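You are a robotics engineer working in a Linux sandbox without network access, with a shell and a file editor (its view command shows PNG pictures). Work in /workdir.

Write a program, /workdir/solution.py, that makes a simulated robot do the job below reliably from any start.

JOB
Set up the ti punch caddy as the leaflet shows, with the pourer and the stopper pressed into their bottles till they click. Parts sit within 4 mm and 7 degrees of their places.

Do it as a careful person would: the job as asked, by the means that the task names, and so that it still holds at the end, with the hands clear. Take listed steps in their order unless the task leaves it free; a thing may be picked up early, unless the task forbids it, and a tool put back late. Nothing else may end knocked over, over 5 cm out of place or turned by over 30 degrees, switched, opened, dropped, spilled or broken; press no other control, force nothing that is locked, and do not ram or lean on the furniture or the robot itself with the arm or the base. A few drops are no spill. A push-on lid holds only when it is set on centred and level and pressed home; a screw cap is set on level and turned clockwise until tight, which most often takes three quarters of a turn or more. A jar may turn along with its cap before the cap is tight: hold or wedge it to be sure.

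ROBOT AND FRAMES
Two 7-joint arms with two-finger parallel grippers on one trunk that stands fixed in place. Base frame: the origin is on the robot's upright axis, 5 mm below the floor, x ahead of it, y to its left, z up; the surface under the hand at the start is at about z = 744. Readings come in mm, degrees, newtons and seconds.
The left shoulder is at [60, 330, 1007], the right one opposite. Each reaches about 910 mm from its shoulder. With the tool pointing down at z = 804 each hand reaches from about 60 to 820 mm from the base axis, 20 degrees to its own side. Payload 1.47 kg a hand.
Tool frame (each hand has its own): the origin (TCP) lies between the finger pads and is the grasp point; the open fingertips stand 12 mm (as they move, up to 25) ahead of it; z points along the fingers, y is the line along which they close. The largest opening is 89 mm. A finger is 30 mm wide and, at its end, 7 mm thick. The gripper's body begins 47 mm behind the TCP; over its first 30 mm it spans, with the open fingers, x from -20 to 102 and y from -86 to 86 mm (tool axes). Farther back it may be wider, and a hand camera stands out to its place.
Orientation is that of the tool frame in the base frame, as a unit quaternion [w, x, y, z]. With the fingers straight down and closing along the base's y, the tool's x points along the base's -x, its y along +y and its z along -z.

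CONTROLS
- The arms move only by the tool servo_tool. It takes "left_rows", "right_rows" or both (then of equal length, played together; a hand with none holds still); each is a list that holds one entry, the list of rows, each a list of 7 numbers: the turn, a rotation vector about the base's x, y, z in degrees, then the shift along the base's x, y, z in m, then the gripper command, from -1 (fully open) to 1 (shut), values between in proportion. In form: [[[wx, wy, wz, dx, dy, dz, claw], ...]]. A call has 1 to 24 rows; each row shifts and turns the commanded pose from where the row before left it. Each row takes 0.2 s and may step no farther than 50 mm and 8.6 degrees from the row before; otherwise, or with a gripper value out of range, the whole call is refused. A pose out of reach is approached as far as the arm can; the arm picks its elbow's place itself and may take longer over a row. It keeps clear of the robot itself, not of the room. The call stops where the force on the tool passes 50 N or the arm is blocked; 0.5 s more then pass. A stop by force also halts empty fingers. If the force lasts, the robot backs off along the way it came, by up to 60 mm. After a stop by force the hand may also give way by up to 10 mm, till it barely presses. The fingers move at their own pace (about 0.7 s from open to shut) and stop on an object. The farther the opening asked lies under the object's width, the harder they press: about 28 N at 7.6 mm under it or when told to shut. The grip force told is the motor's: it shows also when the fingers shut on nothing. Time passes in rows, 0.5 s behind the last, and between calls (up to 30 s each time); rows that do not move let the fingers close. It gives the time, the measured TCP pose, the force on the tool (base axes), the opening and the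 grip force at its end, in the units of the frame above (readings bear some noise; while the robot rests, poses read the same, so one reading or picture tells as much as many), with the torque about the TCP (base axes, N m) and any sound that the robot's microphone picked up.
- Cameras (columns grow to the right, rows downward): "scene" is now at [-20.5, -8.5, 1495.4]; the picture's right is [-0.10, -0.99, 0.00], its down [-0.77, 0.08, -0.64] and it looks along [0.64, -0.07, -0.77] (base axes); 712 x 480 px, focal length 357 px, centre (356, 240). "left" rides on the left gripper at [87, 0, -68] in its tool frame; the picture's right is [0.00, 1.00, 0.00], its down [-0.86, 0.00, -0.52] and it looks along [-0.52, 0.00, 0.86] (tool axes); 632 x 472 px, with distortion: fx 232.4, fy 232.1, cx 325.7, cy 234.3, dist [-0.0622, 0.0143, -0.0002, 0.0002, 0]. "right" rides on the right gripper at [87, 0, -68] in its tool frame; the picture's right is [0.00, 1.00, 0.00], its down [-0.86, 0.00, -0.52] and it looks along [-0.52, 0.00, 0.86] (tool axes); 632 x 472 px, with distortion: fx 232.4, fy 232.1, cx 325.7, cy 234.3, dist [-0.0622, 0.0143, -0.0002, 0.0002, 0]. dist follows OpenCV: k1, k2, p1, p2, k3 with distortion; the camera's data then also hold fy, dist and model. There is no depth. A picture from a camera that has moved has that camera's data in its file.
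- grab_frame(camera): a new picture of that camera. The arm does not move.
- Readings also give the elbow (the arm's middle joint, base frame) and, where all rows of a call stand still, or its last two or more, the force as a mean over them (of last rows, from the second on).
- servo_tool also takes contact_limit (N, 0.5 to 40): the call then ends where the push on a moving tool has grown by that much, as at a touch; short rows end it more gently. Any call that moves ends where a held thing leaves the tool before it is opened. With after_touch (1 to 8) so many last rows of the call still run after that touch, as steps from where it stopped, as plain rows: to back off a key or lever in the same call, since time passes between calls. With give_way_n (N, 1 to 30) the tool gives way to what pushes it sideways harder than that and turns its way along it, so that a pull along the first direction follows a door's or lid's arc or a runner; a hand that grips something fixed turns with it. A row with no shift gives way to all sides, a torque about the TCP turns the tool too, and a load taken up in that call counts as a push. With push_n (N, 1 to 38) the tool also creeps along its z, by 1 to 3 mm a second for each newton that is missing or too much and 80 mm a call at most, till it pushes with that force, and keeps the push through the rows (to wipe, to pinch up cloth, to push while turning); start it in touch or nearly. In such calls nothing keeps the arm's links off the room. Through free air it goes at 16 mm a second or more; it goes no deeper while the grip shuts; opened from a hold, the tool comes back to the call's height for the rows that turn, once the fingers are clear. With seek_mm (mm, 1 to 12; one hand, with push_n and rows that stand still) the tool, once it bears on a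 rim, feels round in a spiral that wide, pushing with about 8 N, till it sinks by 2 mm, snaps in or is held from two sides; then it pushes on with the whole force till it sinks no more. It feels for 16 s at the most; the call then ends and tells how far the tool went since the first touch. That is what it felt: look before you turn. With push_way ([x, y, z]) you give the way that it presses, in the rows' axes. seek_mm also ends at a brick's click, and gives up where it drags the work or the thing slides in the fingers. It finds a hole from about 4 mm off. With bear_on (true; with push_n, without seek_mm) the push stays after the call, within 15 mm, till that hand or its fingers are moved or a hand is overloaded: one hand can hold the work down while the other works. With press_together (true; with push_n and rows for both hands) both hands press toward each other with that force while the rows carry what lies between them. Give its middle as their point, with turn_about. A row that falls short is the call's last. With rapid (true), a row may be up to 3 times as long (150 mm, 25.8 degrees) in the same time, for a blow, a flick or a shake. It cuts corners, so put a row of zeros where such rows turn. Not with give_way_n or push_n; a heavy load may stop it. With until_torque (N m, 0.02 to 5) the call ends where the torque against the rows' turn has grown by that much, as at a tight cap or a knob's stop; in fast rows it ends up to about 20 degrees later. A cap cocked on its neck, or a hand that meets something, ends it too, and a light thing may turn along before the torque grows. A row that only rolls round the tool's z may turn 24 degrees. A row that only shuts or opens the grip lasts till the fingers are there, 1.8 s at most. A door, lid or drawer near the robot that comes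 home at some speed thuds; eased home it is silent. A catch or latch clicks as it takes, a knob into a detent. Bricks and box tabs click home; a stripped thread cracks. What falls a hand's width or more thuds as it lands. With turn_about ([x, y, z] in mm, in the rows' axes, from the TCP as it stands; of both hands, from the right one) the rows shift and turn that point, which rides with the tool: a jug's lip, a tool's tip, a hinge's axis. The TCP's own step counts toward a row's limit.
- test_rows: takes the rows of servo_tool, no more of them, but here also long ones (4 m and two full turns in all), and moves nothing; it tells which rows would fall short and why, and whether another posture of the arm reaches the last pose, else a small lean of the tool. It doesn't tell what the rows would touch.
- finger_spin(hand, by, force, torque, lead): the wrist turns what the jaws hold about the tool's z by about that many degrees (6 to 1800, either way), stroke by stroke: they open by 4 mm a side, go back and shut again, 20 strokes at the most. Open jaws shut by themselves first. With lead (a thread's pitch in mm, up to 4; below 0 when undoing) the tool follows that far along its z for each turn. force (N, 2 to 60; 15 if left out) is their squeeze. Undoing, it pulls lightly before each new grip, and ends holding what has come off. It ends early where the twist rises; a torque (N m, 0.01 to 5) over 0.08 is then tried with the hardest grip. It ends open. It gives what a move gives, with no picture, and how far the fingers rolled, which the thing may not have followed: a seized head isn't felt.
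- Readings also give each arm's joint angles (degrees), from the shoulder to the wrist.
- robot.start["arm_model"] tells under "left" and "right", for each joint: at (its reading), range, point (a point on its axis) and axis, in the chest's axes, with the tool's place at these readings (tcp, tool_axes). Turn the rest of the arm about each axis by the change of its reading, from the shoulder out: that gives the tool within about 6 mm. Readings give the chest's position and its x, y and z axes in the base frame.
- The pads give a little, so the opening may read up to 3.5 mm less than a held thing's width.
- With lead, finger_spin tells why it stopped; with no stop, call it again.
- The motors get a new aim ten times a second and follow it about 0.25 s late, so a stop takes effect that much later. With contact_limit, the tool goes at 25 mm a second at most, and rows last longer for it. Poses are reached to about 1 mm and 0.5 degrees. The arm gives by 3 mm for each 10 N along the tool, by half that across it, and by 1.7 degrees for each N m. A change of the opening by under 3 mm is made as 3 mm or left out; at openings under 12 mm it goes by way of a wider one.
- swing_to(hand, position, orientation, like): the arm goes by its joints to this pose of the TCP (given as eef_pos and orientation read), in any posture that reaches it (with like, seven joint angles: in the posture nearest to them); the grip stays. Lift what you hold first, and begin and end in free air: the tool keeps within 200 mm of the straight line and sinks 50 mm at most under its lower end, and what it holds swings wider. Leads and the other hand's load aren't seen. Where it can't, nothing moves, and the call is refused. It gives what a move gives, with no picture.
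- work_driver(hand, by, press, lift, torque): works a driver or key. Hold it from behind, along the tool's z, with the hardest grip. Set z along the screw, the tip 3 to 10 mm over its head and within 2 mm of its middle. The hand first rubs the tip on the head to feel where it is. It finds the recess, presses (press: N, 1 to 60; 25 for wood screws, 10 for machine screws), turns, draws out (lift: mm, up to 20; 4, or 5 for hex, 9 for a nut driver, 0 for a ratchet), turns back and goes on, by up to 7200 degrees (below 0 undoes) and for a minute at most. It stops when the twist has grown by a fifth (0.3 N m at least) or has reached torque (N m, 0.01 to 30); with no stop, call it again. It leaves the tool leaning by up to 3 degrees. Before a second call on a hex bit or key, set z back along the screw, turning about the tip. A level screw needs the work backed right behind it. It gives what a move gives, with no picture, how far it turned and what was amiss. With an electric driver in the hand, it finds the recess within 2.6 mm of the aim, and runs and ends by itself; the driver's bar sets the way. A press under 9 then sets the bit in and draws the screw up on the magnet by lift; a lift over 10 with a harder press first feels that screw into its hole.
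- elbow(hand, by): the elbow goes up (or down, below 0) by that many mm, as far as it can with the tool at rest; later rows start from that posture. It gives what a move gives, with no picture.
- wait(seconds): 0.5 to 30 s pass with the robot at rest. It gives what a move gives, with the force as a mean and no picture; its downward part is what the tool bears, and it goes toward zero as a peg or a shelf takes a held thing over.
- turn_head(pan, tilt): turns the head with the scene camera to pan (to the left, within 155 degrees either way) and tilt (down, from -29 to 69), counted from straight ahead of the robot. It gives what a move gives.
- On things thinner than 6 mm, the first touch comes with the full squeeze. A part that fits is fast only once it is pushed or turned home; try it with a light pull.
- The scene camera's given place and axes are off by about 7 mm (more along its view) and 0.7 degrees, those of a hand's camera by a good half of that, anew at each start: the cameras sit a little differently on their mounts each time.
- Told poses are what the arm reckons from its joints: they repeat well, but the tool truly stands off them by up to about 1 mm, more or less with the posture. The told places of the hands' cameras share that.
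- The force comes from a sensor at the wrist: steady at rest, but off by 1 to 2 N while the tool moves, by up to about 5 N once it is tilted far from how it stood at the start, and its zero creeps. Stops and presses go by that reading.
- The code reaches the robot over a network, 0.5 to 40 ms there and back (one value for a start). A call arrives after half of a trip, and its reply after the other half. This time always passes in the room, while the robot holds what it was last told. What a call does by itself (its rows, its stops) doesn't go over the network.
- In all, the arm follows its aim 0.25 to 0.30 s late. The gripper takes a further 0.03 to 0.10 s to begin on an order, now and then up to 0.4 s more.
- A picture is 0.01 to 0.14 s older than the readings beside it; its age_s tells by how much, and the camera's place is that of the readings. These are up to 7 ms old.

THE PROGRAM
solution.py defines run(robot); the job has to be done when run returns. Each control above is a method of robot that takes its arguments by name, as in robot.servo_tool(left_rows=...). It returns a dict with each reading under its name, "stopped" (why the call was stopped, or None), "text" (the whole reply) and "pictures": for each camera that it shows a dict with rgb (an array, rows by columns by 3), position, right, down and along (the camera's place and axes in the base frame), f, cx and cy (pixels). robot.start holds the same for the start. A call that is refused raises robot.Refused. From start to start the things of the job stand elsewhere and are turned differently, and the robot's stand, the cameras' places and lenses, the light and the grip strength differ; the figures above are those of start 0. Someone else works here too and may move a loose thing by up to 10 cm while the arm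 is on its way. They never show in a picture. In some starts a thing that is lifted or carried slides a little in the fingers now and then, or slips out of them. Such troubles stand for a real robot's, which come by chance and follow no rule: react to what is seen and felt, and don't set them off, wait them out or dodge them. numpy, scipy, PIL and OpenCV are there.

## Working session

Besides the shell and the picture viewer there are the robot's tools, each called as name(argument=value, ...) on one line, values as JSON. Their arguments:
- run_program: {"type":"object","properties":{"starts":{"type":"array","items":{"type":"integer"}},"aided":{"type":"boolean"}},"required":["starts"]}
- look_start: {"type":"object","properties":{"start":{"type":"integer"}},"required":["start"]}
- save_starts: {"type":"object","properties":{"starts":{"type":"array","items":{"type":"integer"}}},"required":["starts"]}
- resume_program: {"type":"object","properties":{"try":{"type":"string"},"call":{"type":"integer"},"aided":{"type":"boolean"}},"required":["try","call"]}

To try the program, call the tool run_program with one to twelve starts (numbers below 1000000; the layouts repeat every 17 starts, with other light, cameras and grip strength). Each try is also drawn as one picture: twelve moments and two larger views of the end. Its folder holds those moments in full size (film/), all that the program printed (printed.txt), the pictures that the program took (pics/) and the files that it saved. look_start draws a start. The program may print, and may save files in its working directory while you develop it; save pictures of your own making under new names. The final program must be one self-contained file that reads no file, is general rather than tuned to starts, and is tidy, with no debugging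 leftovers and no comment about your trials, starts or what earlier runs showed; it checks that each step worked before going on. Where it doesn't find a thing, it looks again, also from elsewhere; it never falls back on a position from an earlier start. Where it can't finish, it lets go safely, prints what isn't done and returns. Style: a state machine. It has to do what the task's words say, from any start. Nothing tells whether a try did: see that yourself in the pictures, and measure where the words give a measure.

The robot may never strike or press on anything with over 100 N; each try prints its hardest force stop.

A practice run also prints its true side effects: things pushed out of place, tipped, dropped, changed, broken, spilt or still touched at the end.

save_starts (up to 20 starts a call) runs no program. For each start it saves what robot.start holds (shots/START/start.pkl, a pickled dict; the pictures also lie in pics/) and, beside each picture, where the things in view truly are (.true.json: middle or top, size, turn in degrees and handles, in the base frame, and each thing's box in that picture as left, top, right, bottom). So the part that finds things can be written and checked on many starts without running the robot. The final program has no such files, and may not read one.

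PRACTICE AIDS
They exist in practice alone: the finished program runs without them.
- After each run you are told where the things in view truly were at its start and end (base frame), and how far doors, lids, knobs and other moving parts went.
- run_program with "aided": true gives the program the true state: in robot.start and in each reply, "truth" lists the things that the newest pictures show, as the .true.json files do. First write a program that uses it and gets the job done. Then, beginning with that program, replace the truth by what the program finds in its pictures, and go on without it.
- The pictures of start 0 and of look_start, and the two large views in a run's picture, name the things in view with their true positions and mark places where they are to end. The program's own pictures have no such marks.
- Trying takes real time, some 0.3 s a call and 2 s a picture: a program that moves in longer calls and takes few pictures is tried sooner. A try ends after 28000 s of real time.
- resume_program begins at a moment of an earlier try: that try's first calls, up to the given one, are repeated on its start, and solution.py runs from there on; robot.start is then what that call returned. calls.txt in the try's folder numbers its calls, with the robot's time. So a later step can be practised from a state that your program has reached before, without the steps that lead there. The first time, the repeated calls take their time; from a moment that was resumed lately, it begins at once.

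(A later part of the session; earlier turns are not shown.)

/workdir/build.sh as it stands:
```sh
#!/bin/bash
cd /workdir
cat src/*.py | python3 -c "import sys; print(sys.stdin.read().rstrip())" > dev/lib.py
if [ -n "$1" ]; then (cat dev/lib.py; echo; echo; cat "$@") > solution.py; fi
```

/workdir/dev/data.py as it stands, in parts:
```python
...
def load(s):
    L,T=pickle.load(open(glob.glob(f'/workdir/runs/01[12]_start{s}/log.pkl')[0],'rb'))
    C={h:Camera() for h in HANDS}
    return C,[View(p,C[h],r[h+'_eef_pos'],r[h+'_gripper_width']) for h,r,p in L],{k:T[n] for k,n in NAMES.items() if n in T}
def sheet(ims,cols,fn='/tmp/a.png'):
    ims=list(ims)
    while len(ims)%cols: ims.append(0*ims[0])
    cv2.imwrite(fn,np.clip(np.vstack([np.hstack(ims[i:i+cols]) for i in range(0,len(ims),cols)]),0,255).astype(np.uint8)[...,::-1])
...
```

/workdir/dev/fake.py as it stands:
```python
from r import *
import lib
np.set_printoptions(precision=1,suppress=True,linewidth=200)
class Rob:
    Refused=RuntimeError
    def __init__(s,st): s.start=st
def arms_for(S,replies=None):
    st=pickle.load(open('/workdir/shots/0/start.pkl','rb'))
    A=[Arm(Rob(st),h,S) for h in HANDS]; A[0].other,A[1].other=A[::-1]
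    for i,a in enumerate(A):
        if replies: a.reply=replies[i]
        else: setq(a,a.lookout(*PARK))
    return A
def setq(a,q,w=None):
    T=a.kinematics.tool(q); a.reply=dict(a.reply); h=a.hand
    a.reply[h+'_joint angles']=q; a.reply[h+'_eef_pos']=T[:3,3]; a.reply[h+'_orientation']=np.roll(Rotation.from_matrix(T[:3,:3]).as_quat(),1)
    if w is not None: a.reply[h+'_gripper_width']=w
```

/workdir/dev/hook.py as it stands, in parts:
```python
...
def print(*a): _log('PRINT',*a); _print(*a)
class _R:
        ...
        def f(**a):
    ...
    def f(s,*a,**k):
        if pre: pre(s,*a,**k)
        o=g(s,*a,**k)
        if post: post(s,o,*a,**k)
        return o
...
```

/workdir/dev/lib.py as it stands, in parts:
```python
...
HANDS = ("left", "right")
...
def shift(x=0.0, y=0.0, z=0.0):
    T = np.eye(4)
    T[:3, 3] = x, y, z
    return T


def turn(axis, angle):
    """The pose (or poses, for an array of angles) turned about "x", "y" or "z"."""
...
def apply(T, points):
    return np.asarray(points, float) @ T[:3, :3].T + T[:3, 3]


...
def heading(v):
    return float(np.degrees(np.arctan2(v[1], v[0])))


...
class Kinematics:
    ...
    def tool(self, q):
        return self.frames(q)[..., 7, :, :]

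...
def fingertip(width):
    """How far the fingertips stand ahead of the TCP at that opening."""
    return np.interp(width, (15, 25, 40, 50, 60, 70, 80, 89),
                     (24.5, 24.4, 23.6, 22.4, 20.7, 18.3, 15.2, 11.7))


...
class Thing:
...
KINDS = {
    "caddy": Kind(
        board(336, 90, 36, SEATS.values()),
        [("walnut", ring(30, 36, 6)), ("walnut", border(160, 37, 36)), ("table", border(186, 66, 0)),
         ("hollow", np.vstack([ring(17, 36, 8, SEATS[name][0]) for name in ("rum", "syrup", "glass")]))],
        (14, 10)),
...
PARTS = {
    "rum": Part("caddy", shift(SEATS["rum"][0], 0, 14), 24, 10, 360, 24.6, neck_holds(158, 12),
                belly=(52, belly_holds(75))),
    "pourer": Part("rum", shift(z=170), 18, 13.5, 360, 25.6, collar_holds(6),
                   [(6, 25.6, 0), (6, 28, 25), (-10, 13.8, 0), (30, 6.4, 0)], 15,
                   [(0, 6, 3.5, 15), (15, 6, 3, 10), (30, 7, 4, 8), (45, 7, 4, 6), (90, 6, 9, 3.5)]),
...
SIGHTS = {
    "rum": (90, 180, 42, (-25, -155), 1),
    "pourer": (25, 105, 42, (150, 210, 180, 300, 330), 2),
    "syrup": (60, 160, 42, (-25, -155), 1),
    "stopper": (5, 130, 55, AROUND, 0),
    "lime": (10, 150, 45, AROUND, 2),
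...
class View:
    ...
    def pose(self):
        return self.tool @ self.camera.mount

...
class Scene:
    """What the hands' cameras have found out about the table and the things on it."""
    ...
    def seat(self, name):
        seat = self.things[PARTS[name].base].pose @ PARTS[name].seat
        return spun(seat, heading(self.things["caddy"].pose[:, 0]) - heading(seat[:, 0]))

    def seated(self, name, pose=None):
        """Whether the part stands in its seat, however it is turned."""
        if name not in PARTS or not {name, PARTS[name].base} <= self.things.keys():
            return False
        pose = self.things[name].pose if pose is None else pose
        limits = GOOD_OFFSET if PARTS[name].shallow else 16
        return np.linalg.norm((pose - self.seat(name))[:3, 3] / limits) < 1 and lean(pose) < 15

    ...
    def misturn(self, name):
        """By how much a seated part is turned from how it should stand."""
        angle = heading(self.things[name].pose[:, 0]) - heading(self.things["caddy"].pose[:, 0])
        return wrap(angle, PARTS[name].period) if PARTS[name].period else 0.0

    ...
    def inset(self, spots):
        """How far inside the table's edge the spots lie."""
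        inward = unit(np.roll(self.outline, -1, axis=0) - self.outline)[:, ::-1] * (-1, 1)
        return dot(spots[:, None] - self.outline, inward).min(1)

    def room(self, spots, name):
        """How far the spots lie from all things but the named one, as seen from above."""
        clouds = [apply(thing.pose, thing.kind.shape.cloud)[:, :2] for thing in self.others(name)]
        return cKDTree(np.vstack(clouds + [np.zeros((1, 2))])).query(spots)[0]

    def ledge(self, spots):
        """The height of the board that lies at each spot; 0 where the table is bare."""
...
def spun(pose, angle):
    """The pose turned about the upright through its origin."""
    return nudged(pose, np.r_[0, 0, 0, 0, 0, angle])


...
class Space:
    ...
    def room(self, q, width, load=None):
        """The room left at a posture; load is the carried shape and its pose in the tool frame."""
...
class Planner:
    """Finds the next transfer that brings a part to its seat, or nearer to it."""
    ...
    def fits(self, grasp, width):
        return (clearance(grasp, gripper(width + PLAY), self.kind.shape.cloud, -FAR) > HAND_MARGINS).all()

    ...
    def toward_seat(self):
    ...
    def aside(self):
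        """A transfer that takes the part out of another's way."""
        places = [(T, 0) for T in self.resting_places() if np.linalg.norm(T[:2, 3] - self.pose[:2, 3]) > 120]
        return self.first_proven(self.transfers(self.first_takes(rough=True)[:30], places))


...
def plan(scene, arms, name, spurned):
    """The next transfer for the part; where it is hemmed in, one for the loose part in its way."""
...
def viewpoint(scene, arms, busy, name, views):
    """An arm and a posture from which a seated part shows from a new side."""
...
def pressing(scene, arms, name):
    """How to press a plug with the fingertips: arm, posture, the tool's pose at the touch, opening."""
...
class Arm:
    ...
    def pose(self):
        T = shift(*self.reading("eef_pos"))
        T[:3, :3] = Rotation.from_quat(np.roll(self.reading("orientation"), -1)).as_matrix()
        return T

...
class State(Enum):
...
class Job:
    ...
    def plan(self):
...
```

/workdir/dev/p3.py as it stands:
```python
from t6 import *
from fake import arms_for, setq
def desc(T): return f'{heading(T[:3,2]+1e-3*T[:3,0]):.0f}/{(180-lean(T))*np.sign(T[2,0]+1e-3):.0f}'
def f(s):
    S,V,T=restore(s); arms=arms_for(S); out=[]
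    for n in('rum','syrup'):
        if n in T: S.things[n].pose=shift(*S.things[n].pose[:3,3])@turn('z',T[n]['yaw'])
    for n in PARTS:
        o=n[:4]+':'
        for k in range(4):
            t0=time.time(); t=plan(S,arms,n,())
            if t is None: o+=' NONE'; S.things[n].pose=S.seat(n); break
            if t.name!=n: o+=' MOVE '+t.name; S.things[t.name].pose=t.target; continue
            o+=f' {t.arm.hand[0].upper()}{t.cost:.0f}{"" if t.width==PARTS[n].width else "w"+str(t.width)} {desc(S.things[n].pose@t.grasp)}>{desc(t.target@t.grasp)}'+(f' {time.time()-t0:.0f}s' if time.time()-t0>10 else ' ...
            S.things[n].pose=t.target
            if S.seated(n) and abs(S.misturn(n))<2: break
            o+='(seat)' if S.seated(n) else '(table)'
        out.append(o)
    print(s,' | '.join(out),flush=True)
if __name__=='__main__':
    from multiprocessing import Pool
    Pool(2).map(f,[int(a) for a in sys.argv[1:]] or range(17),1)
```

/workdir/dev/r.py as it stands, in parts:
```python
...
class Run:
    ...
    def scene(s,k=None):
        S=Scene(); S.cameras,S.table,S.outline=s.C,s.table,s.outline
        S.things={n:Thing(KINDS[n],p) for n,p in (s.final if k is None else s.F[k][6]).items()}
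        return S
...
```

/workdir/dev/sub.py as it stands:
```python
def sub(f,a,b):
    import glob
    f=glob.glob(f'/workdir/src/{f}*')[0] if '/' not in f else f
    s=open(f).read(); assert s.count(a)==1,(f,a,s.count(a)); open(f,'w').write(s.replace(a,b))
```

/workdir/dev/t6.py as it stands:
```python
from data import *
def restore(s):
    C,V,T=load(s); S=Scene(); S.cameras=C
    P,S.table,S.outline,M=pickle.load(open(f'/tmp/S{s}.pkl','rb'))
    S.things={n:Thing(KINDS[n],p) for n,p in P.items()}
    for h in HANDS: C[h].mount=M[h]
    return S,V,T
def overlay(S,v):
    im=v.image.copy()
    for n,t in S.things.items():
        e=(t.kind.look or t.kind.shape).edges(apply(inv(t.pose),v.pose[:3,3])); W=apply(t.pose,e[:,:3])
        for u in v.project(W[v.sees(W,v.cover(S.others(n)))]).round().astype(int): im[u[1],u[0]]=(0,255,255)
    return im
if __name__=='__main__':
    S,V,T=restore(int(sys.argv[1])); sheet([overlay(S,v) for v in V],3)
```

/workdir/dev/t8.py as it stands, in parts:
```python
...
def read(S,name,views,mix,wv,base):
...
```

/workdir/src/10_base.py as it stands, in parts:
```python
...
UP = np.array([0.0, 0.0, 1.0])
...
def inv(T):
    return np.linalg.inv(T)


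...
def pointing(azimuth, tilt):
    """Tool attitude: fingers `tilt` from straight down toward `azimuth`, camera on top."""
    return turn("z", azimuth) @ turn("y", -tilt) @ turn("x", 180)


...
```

```bash
cd /workdir && cat > dev/p8.py <<'EOF'
from t6 import *
def base(s):
    S=Scene(); P,S.table,S.outline,M=pickle.load(open(f'/tmp/S{s}.pkl','rb'))
    S.things={n:Thing(KINDS[n],p) for n,p in P.items()}
    for h in HANDS: S.cameras[h].mount=M[h]
    return S
def draw(S,title):
    im=np.full((230,300,3),255,np.uint8); f=lambda p:np.c_[150-p[:,1]/5.2,230-p[:,0]/5.2].astype(np.int32)
    cv2.polylines(im,[f(S.outline)],True,(0,150,150))
    col=dict(caddy=(150,80,40),leaflet=(160,160,160),block=(220,190,120),rum=(255,140,0),syrup=(200,0,200),lime=(0,200,0),glass=(0,120,255),stick=(100,100,0),pourer=(0,0,0),stopper=(255,0,0))
    for n,t in S.things.items(): cv2.fillPoly(im,[cv2.convexHull(f(apply(t.pose,t.kind.shape.cloud)))],col[n])
    cv2.putText(im,title,(3,222),0,.5,(0,0,0)); return im
if __name__=='__main__':
    sheet([draw(base(s),str(s)) for s in range(17)],5)
    for s in range(17):
        S=base(s); C={n:apply(t.pose,t.kind.shape.cloud)[:,:2] for n,t in S.things.items()}
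        print(s,{n[:3]:int(S.room(C[n],n).min()) for n in C},np.mean([C[n].mean(0) for n in C if n in PARTS or n=='caddy'],0).round())
EOF
cd dev && python3 p8.py
```

```text
0 {'cad': 39, 'lea': 107, 'blo': 0, 'rum': 37, 'syr': 44, 'lim': 148, 'sto': 44, 'pou': 0, 'sti': 63, 'gla': 158} [ 632. -137.]
1 {'cad': 28, 'lea': 28, 'blo': 50, 'rum': 49, 'syr': 62, 'lim': 49, 'sto': 55, 'pou': 122, 'sti': 49, 'gla': 49} [614. 313.]
2 {'cad': 0, 'lea': 55, 'blo': 43, 'rum': 47, 'syr': 61, 'lim': 55, 'sto': 2, 'pou': 0, 'sti': 2, 'gla': 79} [659. 149.]
3 {'cad': 16, 'lea': 96, 'blo': 11, 'rum': 71, 'syr': 67, 'lim': 114, 'sto': 22, 'pou': 16, 'sti': 11, 'gla': 54} [595.  28.]
4 {'cad': 26, 'lea': 63, 'blo': 43, 'rum': 34, 'syr': 63, 'lim': 45, 'sto': 66, 'pou': 26, 'sti': 34, 'gla': 87} [626.  73.]
5 {'cad': 31, 'lea': 63, 'blo': 28, 'rum': 31, 'syr': 52, 'lim': 28, 'sto': 14, 'pou': 67, 'sti': 14, 'gla': 74} [662. -26.]
6 {'cad': 22, 'lea': 75, 'blo': 22, 'rum': 61, 'syr': 33, 'lim': 33, 'sto': 67, 'pou': 28, 'sti': 39, 'gla': 112} [654. -89.]
7 {'cad': 26, 'lea': 45, 'blo': 17, 'rum': 26, 'syr': 22, 'lim': 51, 'sto': 48, 'pou': 17, 'sti': 73, 'gla': 48} [625.  54.]
8 {'cad': 25, 'lea': 51, 'blo': 56, 'rum': 25, 'syr': 56, 'lim': 56, 'sto': 30, 'pou': 30, 'sti': 30, 'gla': 98} [627.  33.]
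9 {'cad': 57, 'lea': 66, 'blo': 40, 'rum': 44, 'syr': 67, 'lim': 66, 'sto': 15, 'pou': 15, 'sti': 40, 'gla': 43} [642.  50.]
10 {'cad': 0, 'lea': 71, 'blo': 1, 'rum': 65, 'syr': 30, 'lim': 58, 'sto': 44, 'pou': 1, 'sti': 0, 'gla': 44} [667. -84.]
11 {'cad': 36, 'lea': 90, 'blo': 23, 'rum': 47, 'syr': 45, 'lim': 154, 'sto': 32, 'pou': 47, 'sti': 32, 'gla': 23} [596. -35.]
12 {'cad': 25, 'lea': 69, 'blo': 19, 'rum': 25, 'syr': 69, 'lim': 82, 'sto': 74, 'pou': 19, 'sti': 28, 'gla': 125} [628. 182.]
13 {'cad': 41, 'lea': 20, 'blo': 37, 'rum': 81, 'syr': 28, 'lim': 17, 'sto': 62, 'pou': 41, 'sti': 17, 'gla': 48} [632.  80.]
14 {'cad': 43, 'lea': 71, 'blo': 1, 'rum': 43, 'syr': 10, 'lim': 60, 'sto': 1, 'pou': 79, 'sti': 10, 'gla': 47} [656. -93.]
15 {'cad': 58, 'lea': 49, 'blo': 15, 'rum': 43, 'syr': 93, 'lim': 25, 'sto': 43, 'pou': 15, 'sti': 67, 'gla': 49} [ 594. -108.]
16 {'cad': 38, 'lea': 48, 'blo': 32, 'rum': 24, 'syr': 38, 'lim': 60, 'sto': 122, 'pou': 32, 'sti': 24, 'gla': 40} [747.  16.]
```

View /tmp/a.png

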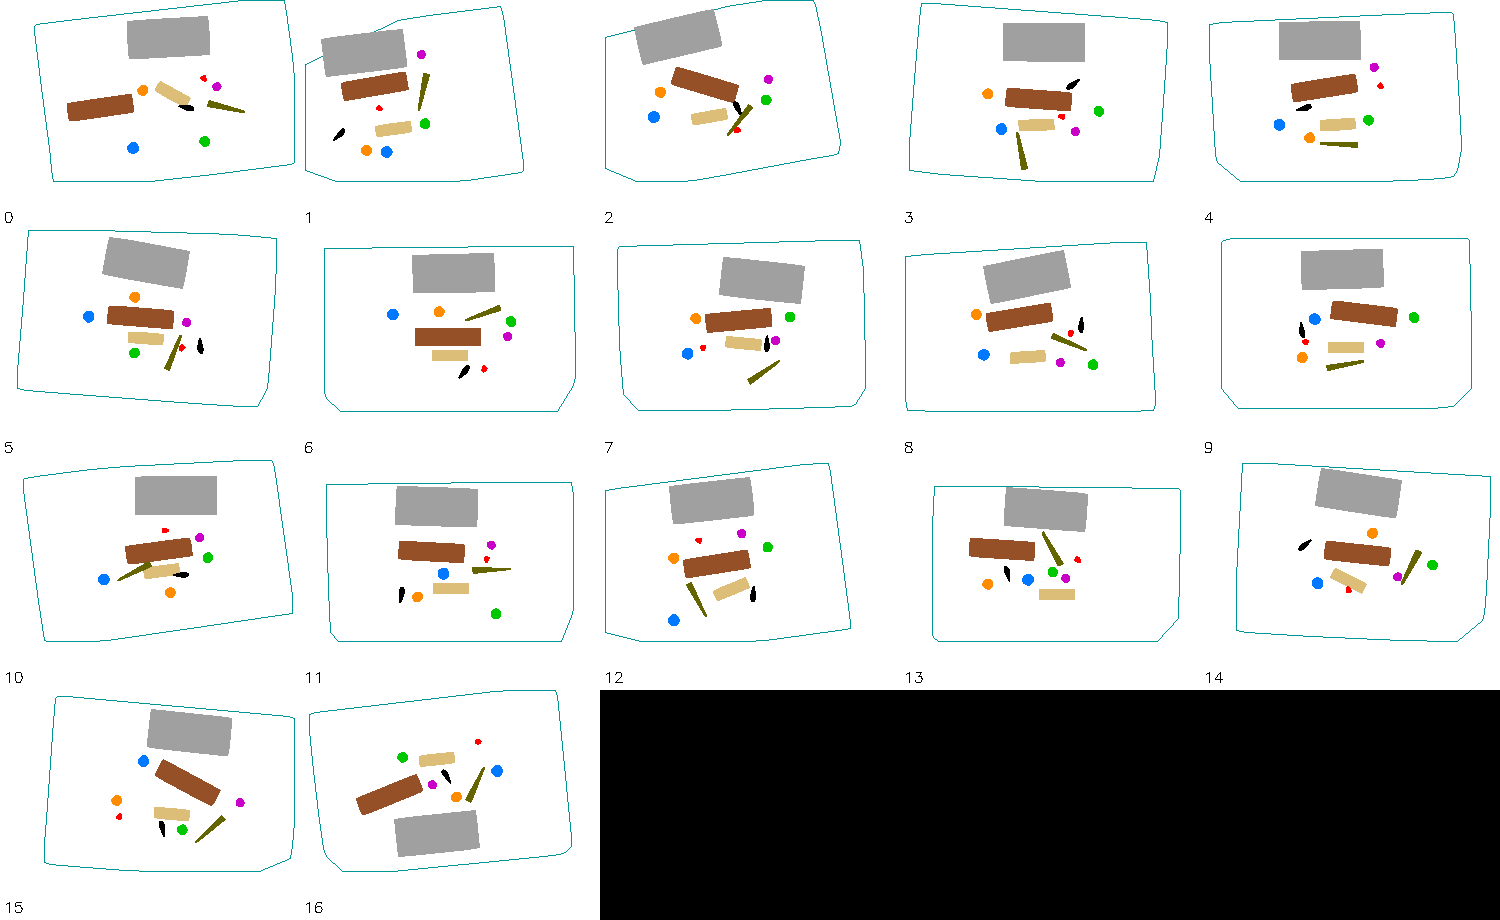

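```bash
cd /workdir && cat > dev/p9.py <<'EOF'
from p8 import *
from fake import arms_for, setq
from p3 import desc
from types import SimpleNamespace as NS
def synth(i):
    rg=np.random.default_rng(i); S=base(i%17)
    if rg.random()<.5:
        S.outline=(S.outline*(1,-1))[::-1]
        for n,t in S.things.items():
            h=heading(t.pose[:,0]); t.pose=t.pose.copy(); t.pose[1,3]*=-1
            if n not in PARTS: t.pose=spun(t.pose,180-2*h)
    mid=lambda n:apply(S.things[n].pose,KINDS[n].shape.cloud)[:,:2]
    cen={n:(mid(n).max(0)+mid(n).min(0))/2 for n in PARTS}; old={n:S.things.pop(n) for n in PARTS}
    spots=rg.permutation(list(cen.values())); xmax=spots[:,0].max()
    for n,spot in sorted(zip(PARTS,spots),key=lambda a:a[0]!='stick'):
        need=2 if rg.random()<.3 and n in('stick','pourer','stopper') else 20
        for k in range(999):
            p=spot+rg.normal(size=2)*(15+k/2)
            P=shift(*p,0)@turn('z',rg.uniform(0,360))@shift(*-cen[n],0)@old[n].pose
            c=apply(P,KINDS[n].shape.cloud)[:,:2]
            if p[0]<=xmax and S.room(c,n).min()>need and S.inset(c).min()>30 and not S.ledge(c).any(): break
        S.things[n]=Thing(KINDS[n],P)
    return S
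def play(S,upto=None,verbose=False):
    arms=arms_for(S); out=[]; bad=False; moves=0
    for n in PARTS:
        if n==upto: return arms
        o=n[:4]+':'
        for k in range(6):
            t=plan(S,arms,n,())
            if t is None:
                o+=' NONE'+(f'(turn {S.misturn(n):.0f})' if S.seated(n) else ''); bad=True; S.things[n].pose=S.seat(n); break
            moves+=1
            if t.name!=n: o+=' MOVE '+t.name; S.things[t.name].pose=t.target; continue
            o+=f' {t.arm.hand[0].upper()}{t.cost:.0f}'
            S.things[n].pose=t.target
            if S.seated(n) and abs(S.misturn(n))<2: break
            o+='s' if S.seated(n) else 't'
        else: o+=' LOOP'; bad=True
        try:
            V=[NS(pose=shift(z=200)@S.things[n].pose)]
            for k in range(SIGHTS[n][-1]):
                a,q=viewpoint(S,arms,arms[0],n,V); V.append(NS(pose=a.kinematics.tool(q)@S.cameras[a.hand].mount))
            if PARTS[n].cap: pressing(S,arms,n)
        except Trouble as e: o+=f' [{e}]'; bad=True
        out.append(o)
    return bad,moves,' | '.join(out)
def f(i):
    t0=time.time(); bad,moves,o=play(synth(i))
    print('BAD' if bad else 'ok ',i,f'L{i%17} {moves} moves {time.time()-t0:.0f}s',o,flush=True)
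if __name__=='__main__':
    from multiprocessing import Pool
    a=[int(x) for x in sys.argv[1:]]
    Pool(2).map(f,range(-a[0],a[1]) if a[0]<=0 else a,1)
EOF
cd dev && cp lib.py /tmp/lib_p9.py && OMP_NUM_THREADS=1 OPENBLAS_NUM_THREADS=1 nohup python3 p9.py 0 102 > /tmp/p9.txt 2>&1 &
sleep 5; echo started
```

```text
started
```

run_program(starts=[67,349,350,374,101,377], aided=true)

```text
start 67: the program ran to its end; ended at 613 s after 449 calls; force stops 0; side effects: none; picture: runs/041_start67/film.png
truly, at the start (base frame, mm): punch caddy middle [754.0, -265.0, 758.0], turned 112.0 degrees; small rum bottle middle [765.0, 83.0, 824.0], turned 48.0 degrees; small syrup bottle middle [702.0, -42.0, 801.0], turned -165.0 degrees; serving lime middle [559.0, -196.0, 751.0], turned -174.0 degrees; small punch glass middle [629.0, 295.0, 774.0], turned -9.0 degrees; forked swizzle stick middle [700.0, 185.0, 747.0], turned -25.0 degrees; rum pourer middle [660.0, 33.0, 751.0], turned 125.0 degrees; syrup stopper middle [480.0, 197.0, 751.0], turned 71.0 degrees; drying block middle [570.0, -18.0, 754.0], turned -84.0 degrees
truly, at the end (base frame, mm): punch caddy middle [754.0, -265.0, 758.0], turned 112.0 degrees; small rum bottle middle [800.0, -378.0, 838.0], turned 110.0 degrees; small syrup bottle middle [771.0, -311.0, 819.0], turned 110.0 degrees; serving lime middle [746.0, -247.0, 784.0], turned -91.0 degrees; small punch glass middle [721.0, -183.0, 798.0], turned -44.0 degrees; forked swizzle stick middle [701.0, -128.0, 844.0], turned 40.0 degrees; rum pourer middle [800.0, -379.0, 945.0], turned 110.0 degrees; syrup stopper middle [771.0, -311.0, 881.0], turned 113.0 degrees
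The caddy is set up.
time 613 calls 449 pics 73 cpu 98

start 349: the program ran to its end; ended at 637 s after 464 calls; force stops 0; side effects: none; picture: runs/041_start349/film.png
truly, at the start (base frame, mm): punch caddy middle [759.0, -175.0, 753.0], turned -97.0 degrees; small rum bottle middle [533.0, 149.0, 819.0], turned -156.0 degrees; small syrup bottle middle [606.0, -260.0, 796.0], turned -64.0 degrees; serving lime middle [739.0, -434.0, 746.0], turned -150.0 degrees; small punch glass middle [732.0, 83.0, 769.0], turned -179.0 degrees; forked swizzle stick middle [495.0, -77.0, 742.0], turned 100.0 degrees; rum pourer middle [676.0, 151.0, 746.0], turned 105.0 degrees; syrup stopper middle [613.0, 132.0, 746.0], turned 78.0 degrees; drying block middle [582.0, -81.0, 749.0], turned -90.0 degrees
truly, at the end (base frame, mm): punch caddy middle [759.0, -175.0, 753.0], turned -97.0 degrees; small rum bottle middle [774.0, -53.0, 833.0], turned -97.0 degrees; small syrup bottle middle [765.0, -128.0, 814.0], turned -96.0 degrees; serving lime middle [758.0, -196.0, 779.0], turned -74.0 degrees; small punch glass middle [746.0, -264.0, 793.0], turned 162.0 degrees; forked swizzle stick middle [742.0, -321.0, 839.0], turned -25.0 degrees; rum pourer middle [774.0, -53.0, 940.0], turned -99.0 degrees; syrup stopper middle [765.0, -128.0, 876.0], turned 156.0 degrees
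carry: the right arm did not arrive (stopped (right hand): the held thing left the tool; the commanded pose is now the measured one)
The caddy is set up.
time 637 calls 464 pics 85 cpu 92

start 350: the program ran to its end; ended at 582 s after 403 calls; force stops 0; side effects: none; picture: runs/041_start350/film.png
truly, at the start (base frame, mm): punch caddy middle [666.0, -6.0, 758.0], turned -83.0 degrees; small rum bottle middle [449.0, -64.0, 824.0], turned 39.0 degrees; small syrup bottle middle [735.0, -217.0, 802.0], turned 96.0 degrees; serving lime middle [631.0, -260.0, 752.0], turned -116.0 degrees; small punch glass middle [521.0, 283.0, 775.0], turned -117.0 degrees; forked swizzle stick middle [558.0, 124.0, 747.0], turned -147.0 degrees; rum pourer middle [540.0, -120.0, 752.0], turned -171.0 degrees; syrup stopper middle [773.0, -40.0, 751.0], turned -96.0 degrees; drying block middle [562.0, -20.0, 754.0], turned -83.0 degrees
truly, at the end (base frame, mm): punch caddy middle [666.0, -6.0, 758.0], turned -83.0 degrees; small rum bottle middle [651.0, 115.0, 838.0], turned -84.0 degrees; small syrup bottle middle [659.0, 42.0, 820.0], turned -82.0 degrees; serving lime middle [668.0, -28.0, 785.0], turned -162.0 degrees; small punch glass middle [678.0, -95.0, 799.0], turned -152.0 degrees; forked swizzle stick middle [687.0, -152.0, 844.0], turned -82.0 degrees; rum pourer middle [651.0, 115.0, 945.0], turned -81.0 degrees; syrup stopper middle [659.0, 42.0, 882.0], turned -149.0 degrees
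The caddy is set up.
time 582 calls 403 pics 72 cpu 92

start 374: the program ran to its end; ended at 610 s after 433 calls; force stops 0; side effects: none; picture: runs/041_start374/film.png
truly, at the start (base frame, mm): punch caddy middle [623.0, 356.0, 762.0], turned -82.0 degrees; small rum bottle middle [714.0, 135.0, 828.0], turned 84.0 degrees; small syrup bottle middle [732.0, -250.0, 806.0], turned 85.0 degrees; serving lime middle [448.0, -186.0, 756.0], turned 174.0 degrees; small punch glass middle [415.0, 186.0, 779.0], turned -135.0 degrees; forked swizzle stick middle [622.0, -297.0, 752.0], turned 77.0 degrees; rum pourer middle [621.0, -90.0, 756.0], turned 176.0 degrees; syrup stopper middle [776.0, -182.0, 755.0], turned -145.0 degrees
truly, at the end (base frame, mm): punch caddy middle [623.0, 356.0, 762.0], turned -82.0 degrees; small rum bottle middle [607.0, 477.0, 842.0], turned -83.0 degrees; small syrup bottle middle [616.0, 403.0, 824.0], turned -81.0 degrees; serving lime middle [626.0, 335.0, 789.0], turned 158.0 degrees; small punch glass middle [635.0, 267.0, 803.0], turned -131.0 degrees; forked swizzle stick middle [644.0, 215.0, 848.0], turned 63.0 degrees; rum pourer middle [607.0, 477.0, 949.0], turned -83.0 degrees; syrup stopper middle [616.0, 403.0, 886.0], turned 164.0 degrees
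The caddy is set up.
time 610 calls 433 pics 74 cpu 92

start 101: the program ran to its end; ended at 890 s after 633 calls; force stops 0; side effects: none; picture: runs/041_start101/film.png
truly, at the start (base frame, mm): punch caddy middle [649.0, 314.0, 760.0], turned -68.0 degrees; small rum bottle middle [638.0, -34.0, 826.0], turned -132.0 degrees; small syrup bottle middle [701.0, 90.0, 803.0], turned 15.0 degrees; serving lime middle [844.0, 245.0, 753.0], turned 6.0 degrees; small punch glass middle [774.0, -246.0, 776.0], turned 171.0 degrees; forked swizzle stick middle [703.0, -137.0, 750.0], turned 155.0 degrees; rum pourer middle [743.0, 15.0, 753.0], turned -55.0 degrees; syrup stopper middle [923.0, -149.0, 753.0], turned -109.0 degrees; leaflet middle [448.0, 64.0, 874.0], turned 96.0 degrees
truly, at the end (base frame, mm): punch caddy middle [649.0, 314.0, 760.0], turned -68.0 degrees; small rum bottle middle [603.0, 427.0, 840.0], turned -68.0 degrees; small syrup bottle middle [631.0, 358.0, 821.0], turned -66.0 degrees; serving lime middle [658.0, 294.0, 786.0], turned 140.0 degrees; small punch glass middle [681.0, 231.0, 800.0], turned -123.0 degrees; forked swizzle stick middle [705.0, 181.0, 846.0], turned 78.0 degrees; rum pourer middle [603.0, 428.0, 947.0], turned -69.0 degrees; syrup stopper middle [631.0, 358.0, 884.0], turned -57.0 degrees; leaflet middle [448.0, 64.0, 874.0], turned 96.0 degrees
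insert: the lime has shifted in the grip
insert: the lime has shifted in the grip
lift: the lime has left the grip
The caddy is set up.
time 890 calls 633 pics 124 cpu 140

start 377: the program ran to its end; ended at 772 s after 552 calls; force stops 0; side effects: none; picture: runs/041_start377/film.png
truly, at the start (base frame, mm): punch caddy middle [675.0, 57.0, 766.0], turned -94.0 degrees; small rum bottle middle [705.0, 321.0, 832.0], turned 154.0 degrees; small syrup bottle middle [509.0, -134.0, 809.0], turned -99.0 degrees; serving lime middle [614.0, -256.0, 759.0], turned 93.0 degrees; small punch glass middle [522.0, 252.0, 782.0], turned 145.0 degrees; forked swizzle stick middle [407.0, 151.0, 756.0], turned 11.0 degrees; rum pourer middle [755.0, -121.0, 759.0], turned 40.0 degrees; syrup stopper middle [587.0, -61.0, 759.0], turned 77.0 degrees; drying block middle [543.0, 69.0, 762.0], turned -87.0 degrees
truly, at the end (base frame, mm): punch caddy middle [674.0, 57.0, 766.0], turned -94.0 degrees; small rum bottle middle [683.0, 178.0, 846.0], turned -92.0 degrees; small syrup bottle middle [677.0, 104.0, 827.0], turned -96.0 degrees; serving lime middle [671.0, 36.0, 792.0], turned 170.0 degrees; small punch glass middle [668.0, -32.0, 806.0], turned 128.0 degrees; forked swizzle stick middle [663.0, -87.0, 852.0], turned 120.0 degrees; rum pourer middle [683.0, 179.0, 953.0], turned -93.0 degrees; syrup stopper middle [677.0, 104.0, 890.0], turned -168.0 degrees
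lift: the lime has left the grip
lift: the lime has shifted in the grip
The caddy is set up.
time 772 calls 552 pics 103 cpu 113
```

```bash
cd /workdir && ./T 101 "PRINT .*lime" 12 6 3 | cut -c1-150; echo =======; ./T 377 "PRINT .*lime" 7 4 3 | cut -c1-150
```

```text
[297 417s] servo l [ 9. -1.3 -17.6] p [825.8 244.9 799.6] f [0.5 0.1 1.0] w 67.2 g 0 
[298 420s] servo l [ 17.5 -0. -30.3] c4 p [843.0 245.1 768.8] f [0.3 0.0 1.1] w 67.2 g 0 
[299 421s] servo l [0. 0. 0.] p [842.9 245.2 768.8] f [0.4 -0.2 1.1] w 48.5 g 5 
[300 422s] servo l [0. 0. 0.] p [842.8 245.2 768.9] f [0.5 0.2 1.7] w 47.6 g 13 
[300 422s] LIFT lime
[301 423s] servo l [-0.2 0. 26.4] p [842.0 245.0 795.6] f [0.8 0.0 0.1] w 47.6 g 13 
[303 424s] fit 212 lime [48] d [-0.2 0.4 0.1 0. 0. -0. ] met 0.88 ev 0.89 E [ 0.3 1.3 -0.5] yaw 138 tilt 0/0
[303 424s] CARRY lime
[304 427s] swing l 1.0 p [730.6 274.7 873.2] f [0.2 -0.1 1.3] w 47.6 g 13 
[305 429s] swing l 0.0 p [656.4 295.9 833.7] f [-0.2 -0.1 1.3] w 47.6 g 14 
[305 429s] INSERT lime
[307 430s] fit 213 lime [49] d [ 0.4 -0. 0. -0. -0. 0. ] met 0.29 ev 0.51 E [-0.9 -0.1 -0.3] yaw 137 tilt 0/0
[307 430s] PRINT insert: the lime has shifted in the grip
[307 430s] RECOVER lime
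[308 432s] swing l 0.0 p [768.1 265.3 873.6] f [0.2 0.2 1.2] w 47.6 g 12 
[309 434s] swing l 0.0 p [842.3 244.3 796.4] f [0.6 0.4 0.4] w 47.6 g 13 
[310 437s] servo l [ 0. 0. -55.7] c3 p [842.9 244.2 769.0] f [0.5 0.2 1.4] w 47.6 g 13 TOUCH
[311 438s] servo l [0. 0. 0.] p [842.8 244.2 768.9] f [0.3 0.2 1.1] w 66.5 g 0 
[312 439s] servo l [-7.8 0.2 12.8] p [834.6 244.8 781.5] f [0.5 0.2 0.9] w 66.5 g 0 
--
[364 508s] GRASP lime
[365 509s] servo l [ 9.4 -0.9 -17.2] p [825.8 245.0 800.1] f [0.8 0.1 1.0] w 67.7 g 0 
[366 512s] servo l [ 17.5 -0. -30.3] c4 p [842.6 244.5 768.7] f [0.5 0.0 0.4] w 67.7 g 0 
[367 513s] servo l [0. 0. 0.] p [842.7 244.8 769.8] f [0.7 0.4 1.3] w 47.9 g 5 
[367 513s] LIFT lime
[368 514s] servo l [-0.4 0.6 27.3] p [842.8 244.7 796.3] f [0.7 0.1 0.6] w 47.9 g 5 
[370 515s] fit 264 lime [64] d [-0.2 -0.3 0.1 -0. 0. 0. ] met 0.93 ev 0.94 E [ 0.3 0.4 -0.7] yaw -115 tilt 0/0
[370 515s] CARRY lime
[371 518s] swing l 1.0 p [731.5 275.6 875.2] f [0.5 0.0 1.1] w 47.9 g 6 
[372 519s] swing l 1.0 p [657.4 295.9 835.0] f [0.4 0.7 1.0] w 47.9 g 5 
[372 519s] INSERT lime
[374 520s] fit 265 lime [65] d [ 0.3 0. 0. -0. -0. 0. ] met 0.34 ev 0.59 E [-0.1 0.1 -0.2] yaw -115 tilt 0/0
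[374 520s] PRINT insert: the lime has shifted in the grip
[374 520s] RECOVER lime
[375 523s] swing l 0.0 p [768.7 265.1 876.2] f [0.6 0.1 1.2] w 47.9 g 5 
[376 524s] swing l 1.0 p [842.6 245.1 795.2] f [0.7 -0.2 0.6] w 47.9 g 5 
[377 527s] servo l [ 0. 0. -54.5] c3 p [842.4 244.7 769.7] f [1.2 0.0 1.2] w 47.9 g 5 TOUCH
[378 528s] servo l [0. 0. 0.] p [842.4 244.7 769.6] f [1.0 0.0 0.8] w 67.2 g 0 
[379 529s] servo l [-7.6 0.1 12.9] p [834.4 244.1 781.6] f [0.8 0.6 0.5] w 67.2 g 0 
--
[459 652s] plan lime left cost 0.4 w 51 120/-30 > 120/-30 [653.1 295.2 776.3] [655.3 296. 773.7]
[459 652s] REACH lime
[460 655s] swing l 2.0 p [667.1 269.7 852.7] f [0.1 0.1 0.9] w 67.7 g 0 
[462 656s] fit 321 lime [85] d [-0.2 0.8 0.2 0. 0. -0. ] met 0.76 ev 0.92 E [-1. 1. -0.2] yaw -87 tilt 0/6
[462 656s] fit 322 lime [85] d [-0.4 1.2 0.2 0. 0. -0. ] met 0.79 ev 0.92 E [-1.3 1.4 -0.5] yaw -87 tilt 0/6
[462 656s] GRASP lime
[463 657s] servo l [ -5. 10.4 -17.1] p [662.3 280.6 836.0] f [0.2 0.1 1.5] w 67.7 g 0 
[464 659s] servo l [ -8.7 15.2 -30.3] c4 p [653.5 296.2 804.4] f [-0.1 0.1 1.8] w 67.7 g 0 
[465 660s] servo l [0. 0. 0.] p [654.1 295.9 806.5] f [0.6 1.3 3.9] w 46.4 g 0 
[466 661s] servo l [0. 0. 0.] p [653.6 295.0 806.9] f [-0.9 0.2 6.0] w 43.2 g 19 
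[466 661s] LIFT lime
[467 662s] servo l [ 0.2 -0.3 28.6] p [653.6 295.7 818.9] f [0.2 0.1 1.3] w 42.3 g 0 the held thing left the tool
[467 662s] PRINT lift: the lime has left the grip
[467 662s] RECOVER lime
[468 663s] servo l [ 0. 0. 50.] p [653.6 295.6 869.4] f [0.3 0.3 1.1] w 42.3 g 0 
[468 663s] SURVEY lime
[469 665s] swing l 3.0 p [660.0 430.1 1110.3] f [0.7 0.5 1.4] w 42.3 g 0 
[470 667s] servo l [0. 0. 0.] p [660.1 430.3 1110.3] f [0.6 0.6 1.2] w 88.7 g 0 
[473 669s] swing l 1.0 p [730.1 129.6 1110.4] f [1.4 0.5 1.1] w 88.7 g 0 
=======
[270 374s] fit 188 lime [43] d [-1.8 -0.3 0.2 0. 0. -0. ] met 0.98 ev 0.93 E [-0.5 0.1 -0.6] yaw -165 tilt 0/0
[270 374s] GRASP lime
[271 375s] servo r [ -7.1 1.4 -19.8] p [704.7 -271.2 807.0] f [0.0 -0.9 0.1] w 67.6 g 0 
[272 377s] servo r [ -8.8 2.3 -33.8] c4 p [695.7 -268.7 773.6] f [0.1 -1.0 0.2] w 67.6 g 0 
[273 378s] servo r [0. 0. 0.] p [696.2 -268.6 774.4] f [0.3 -1.1 1.7] w 44.8 g 22 
[273 378s] LIFT lime
[274 379s] servo r [-0.5 0.9 27.1] p [696.0 -267.5 786.7] f [0.4 -1.0 -0.2] w 45.2 g 0 the held thing left the tool
[274 379s] PRINT lift: the lime has left the grip
[274 379s] RECOVER lime
[275 381s] servo r [ 0. 0. 50.] p [696.2 -267.8 837.0] f [0.4 -1.2 0.0] w 45.2 g 0 
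[275 381s] SURVEY lime
[276 383s] swing r 2.0 p [659.4 -430.1 1110.3] f [0.5 -0.7 -0.4] w 45.2 g 0 
--
[362 507s] servo l [ -0.5 3.8 -19.3] p [674.2 32.0 844.4] f [-0.2 0.3 0.2] w 66.8 g 0 
[363 510s] servo l [ 0. 9.1 -33.8] c4 p [675.1 41.0 810.0] f [-0.2 0.8 0.2] w 66.8 g 0 
[364 511s] servo l [0. 0. 0.] p [675.1 40.9 810.1] f [0.0 0.4 -0.4] w 46.8 g 2 
[365 512s] servo l [0. 0. 0.] p [675.1 40.9 809.9] f [0.0 0.4 0.0] w 45.6 g 10 
[365 512s] LIFT lime
[366 514s] servo l [ 1.1 -1.1 26.7] p [676.1 39.9 836.9] f [0.0 0.2 -0.6] w 45.6 g 9 
[368 515s] fit 246 lime [64] d [-0.3 -0.1 -0.1 0. 0. -0. ] met 0.32 ev 0.58 E [-0.2 0.1 -0.8] yaw 159 tilt 0/7
[368 515s] PRINT lift: the lime has shifted in the grip
[368 515s] RECOVER lime
[369 516s] swing l 1.0 p [676.2 38.9 837.2] f [-0.1 0.4 -0.5] w 45.6 g 9 
[370 518s] servo l [ 0. 0. -70.4] c3 p [676.3 39.0 809.8] f [-1.1 0.8 0.5] w 45.6 g 6 TOUCH
[371 520s] servo l [0. 0. 0.] p [676.2 38.9 809.8] f [0.0 0.2 -0.2] w 66.8 g 0 
```

```bash
wc -l /tmp/p9.txt; grep BAD /tmp/p9.txt | cut -c1-250
```

```text
102 /tmp/p9.txt
BAD 5 L5 8 moves 19s rum: R1 | pour: R4s L0 | syru: R1 | stop: L4t L0 | lime: NONE | glas: R0 | stic: L1
BAD 22 L5 7 moves 12s rum: L1 | pour: R5s L0 | syru: R1 | stop: R1 | lime: R1 | glas: R0 | stic: NONE
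BAD 31 L14 7 moves 13s rum: L1 | pour: R4s L0 | syru: L1 | stop: L1 | lime: R0 | glas: R0 | stic: NONE
BAD 39 L5 7 moves 15s rum: L0 | pour: R4s L0 | syru: L0 | stop: R1 | lime: NONE | glas: R0 | stic: L0
BAD 40 L6 7 moves 26s rum: L0 | pour: R3s R0 | syru: L0 | stop: L0 | lime: R1 | glas: R0 | stic: NONE
BAD 55 L4 7 moves 11s rum: L0 | pour: R5s L0 | syru: L1 | stop: L1 | lime: R1 | glas: L0 | stic: NONE
BAD 61 L10 6 moves 30s rum: L0 | pour: NONE | syru: R0 | stop: L1 | lime: R1 | glas: L1 | stic: L0
BAD 65 L14 6 moves 10s rum: L0 | pour: R4s L0 | syru: R1 | stop: L0 | lime: L1 | glas: NONE | stic: NONE
BAD 67 L16 9 moves 79s rum: R0 | pour: L4t R1 | syru: R0 | stop: L9t R1 | lime: L4t R0 | glas: R0 | stic: NONE
BAD 70 L2 7 moves 16s rum: R0 | pour: R5s R0 | syru: R0 | stop: L1 | lime: R1 | glas: R0 | stic: NONE
BAD 73 L5 8 moves 32s rum: L0 | pour: L10t R4s L0 | syru: R0 | stop: L0 | lime: L4 | glas: R0 | stic: NONE
BAD 78 L10 7 moves 28s rum: L0 | pour: L5s L0 | syru: L0 | stop: R1 | lime: L1 | glas: L0 | stic: NONE
BAD 101 L16 10 moves 39s rum: R3t L0 | pour: R7t L4s L0 | syru: L0 | stop: L6t L1 | lime: L1 | glas: L0 | stic: NONE
```

```bash
cd /workdir/dev && python3 -c "
from p9 import *
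sheet([cv2.resize(draw(synth(i),'')[0:180,30:270],(300,225),interpolation=cv2.INTER_LINEAR) for i in (5,22,31,39,40,55,61,65,67,70,73,78,101)],5)"
```

```text
(no output)
```

View /tmp/a.png

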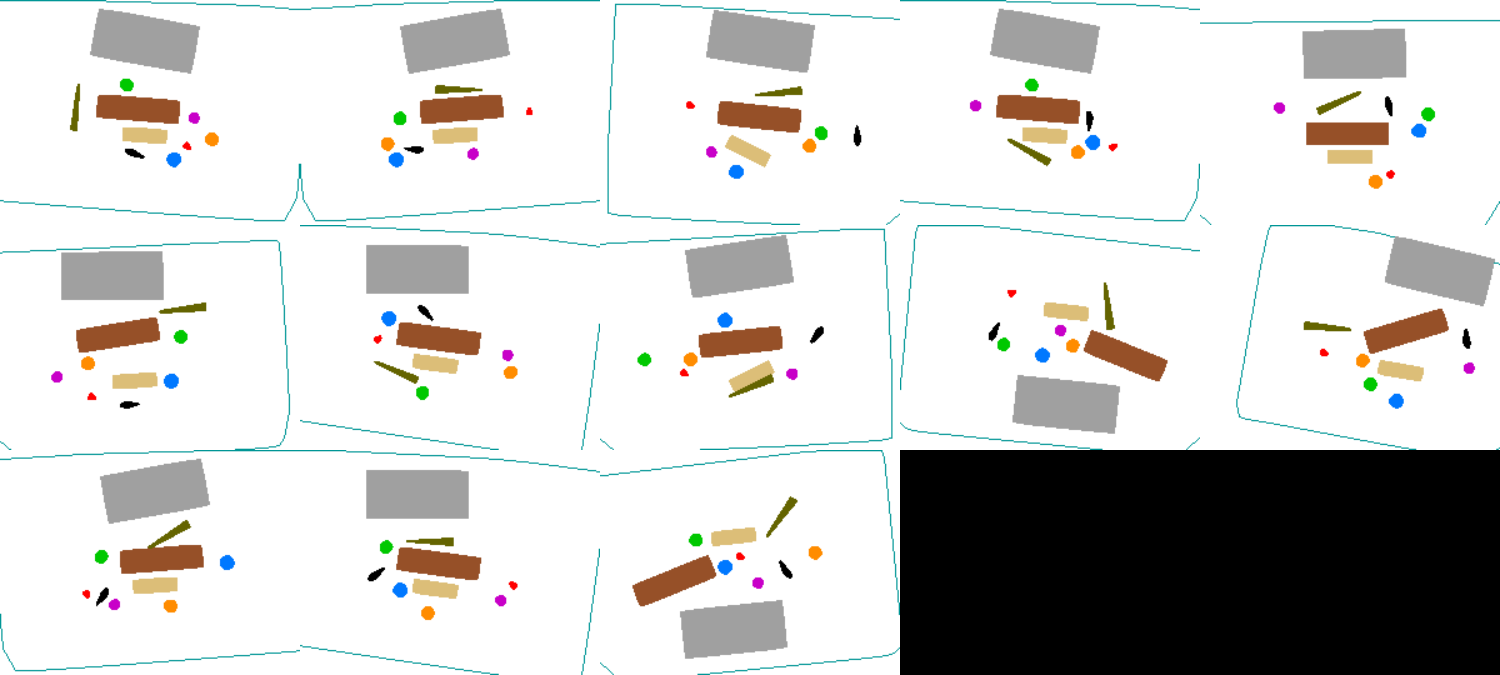

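```bash
cd /workdir && sed -n 1,22p src/10_base.py && grep -n "^class Thing" -B2 -A6 src/*.py && cat > /tmp/e.py <<'EOF'
from sub import sub
sub('60','''        for (height, width, skew), flip, tilt, (from_tip, aside) in itertools.product(
                self.part.pinches, (0, 180), (*range(-30, 46, 15), 54, 58, 62), pads):
            for azimuth in {heading(self.pose[:, 2]) + flip + side * skew for side in (1, -1)}:
                grasp = (inv(self.pose) @ shift(*apply(self.pose, height * UP)) @ pointing(azimuth, tilt)
                         @ shift(aside, 0, from_tip - fingertip(width)))
                if self.fits(grasp, width):
                    yield 3 - from_tip / 4 + abs(aside) / 12 + bool(skew % 90), grasp, width
''','''        for (height, width, skew), flip, tilt, (from_tip, aside) in itertools.product(
                self.part.pinches, (0, 180), (*range(-30, 46, 15), 54, 58, 62), pads):
            azimuths = {heading(self.pose[:, 2]) + flip + side * skew for side in (1, -1)}
            for azimuth, roll in itertools.product(azimuths, ROLLS if width < 10 and abs(tilt) < 40 else (0,)):
                grasp = (inv(self.pose) @ shift(*apply(self.pose, height * UP)) @ pointing(azimuth, tilt)
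                         @ turn("x", roll) @ shift(aside, 0, from_tip - fingertip(width)))
                if self.fits(grasp, width):
                    yield 3 - from_tip / 4 + abs(aside) / 12 + bool(skew % 90) + abs(roll) / 12, grasp, width
''')
sub('60','''LINK_SOLIDS =''','''ROLLS = (0, -18, 18, -26, 26, -34, 34)      # by which the jaws may lean around a thin part
LINK_SOLIDS =''')
sub('60','''def viewpoint(''','''def fetching(scene, arms, spurned):
    """A transfer that brings forward a part which would be cut off by those that are set before it."""
    future = copy(scene)
    for before, name in itertools.pairwise(PARTS):
        future.things = {**future.things, before: Thing(KINDS[before], future.seat(before))}
        if not scene.seated(name) and not Planner(future, arms, name).toward_seat():
            transfer = Planner(scene, arms, name, spurned).aside()
            if transfer:
                return transfer
    return None


def viewpoint(''')
sub('35','[(150, 7, 0), (110, 7, 0), (70, 7, 0)]','[(height, 7, 0) for height in (162, 150, 110, 70, 25)]')
sub('10','from dataclasses','from copy import copy\nfrom dataclasses')
sub('80','''        transfer = None if spent else plan(self.scene, self.arms, name, self.spurned)
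''','''        early = not (self.placed or seated) and self.visits[State.LAY, name] < 4
        transfer = not spent and ((early and fetching(self.scene, self.arms, self.spurned))
                                  or plan(self.scene, self.arms, name, self.spurned))
''')
EOF
PYTHONPATH=dev python3 /tmp/e.py && ./build.sh dev/hook.py && cd dev && python3 - <<'EOF'
s=open('p9.py').read()
s=s.replace("t=plan(S,arms,n,())","t=(n=='rum' and not S.seated(n) and k<3 and fetching(S,arms,())) or plan(S,arms,n,())")
open('p9.py','w').write(s)
EOF
OMP_NUM_THREADS=1 OPENBLAS_NUM_THREADS=1 timeout 570 python3 p9.py 5 22 31 39 40 55 61 65 70 73 78
```

```text
import itertools
from collections import Counter
from dataclasses import dataclass, replace
from enum import Enum, auto
from functools import cached_property, lru_cache, reduce

import cv2
import numpy as np
from scipy.spatial import cKDTree
from scipy.spatial.transform import Rotation

HANDS = ("left", "right")
UP = np.array([0.0, 0.0, 1.0])


# ---------------------------------------------------------------- geometry
# Lengths are in mm and angles in degrees. A pose is a 4 x 4 matrix.

def unit(v):
    v = np.asarray(v, float)
    return v / np.maximum(np.linalg.norm(v, axis=-1, keepdims=True), 1e-12)

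src/35_things.py-34-
src/35_things.py-35-@dataclass(eq=False)
src/35_things.py:36:class Thing:
src/35_things.py-37-    kind: Kind
src/35_things.py-38-    pose: np.ndarray
src/35_things.py-39-
src/35_things.py-40-
src/35_things.py-41-def spine(low, high, count=4):
src/35_things.py-42-    return line(low * UP, high * UP, count)
BAD 22 L5 7 moves 17s rum: L1 | pour: R5s L0 | syru: R1 | stop: R1 | lime: R1 | glas: R0 | stic: NONE
ok  5 L5 10 moves 42s rum: MOVE lime R1 | pour: R4s L0 | syru: R1 | stop: L4t L0 | lime: R1 | glas: R0 | stic: L1
ok  31 L14 9 moves 27s rum: L1 | pour: R4s L0 | syru: L1 | stop: L1 | lime: R0 | glas: R0 | stic: R7t L0
ok  39 L5 9 moves 17s rum: MOVE lime L0 | pour: R4s L0 | syru: L0 | stop: R1 | lime: R1 | glas: R0 | stic: L0
ok  40 L6 9 moves 28s rum: L0 | pour: R3s R0 | syru: L0 | stop: L0 | lime: R1 | glas: R0 | stic: L9t L0
ok  55 L4 9 moves 29s rum: L0 | pour: R5s L0 | syru: L1 | stop: L1 | lime: R1 | glas: L0 | stic: R8t L0
ok  61 L10 9 moves 24s rum: MOVE pourer L0 | pour: R4s L0 | syru: R0 | stop: L1 | lime: R1 | glas: L1 | stic: L0
ok  65 L14 10 moves 32s rum: MOVE glass L0 | pour: R4s L0 | syru: R1 | stop: L0 | lime: L1 | glas: R0 | stic: L10t L0
ok  70 L2 9 moves 30s rum: R0 | pour: R5s R0 | syru: R0 | stop: L1 | lime: R1 | glas: R0 | stic: L7t R0
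ok  78 L10 9 moves 22s rum: MOVE stick L0 | pour: L5s L0 | syru: L0 | stop: R1 | lime: L1 | glas: L0 | stic: R1
BAD 73 L5 8 moves 29s rum: L0 | pour: L10t R4s L0 | syru: R0 | stop: L0 | lime: L4 | glas: R0 | stic: NONE
```

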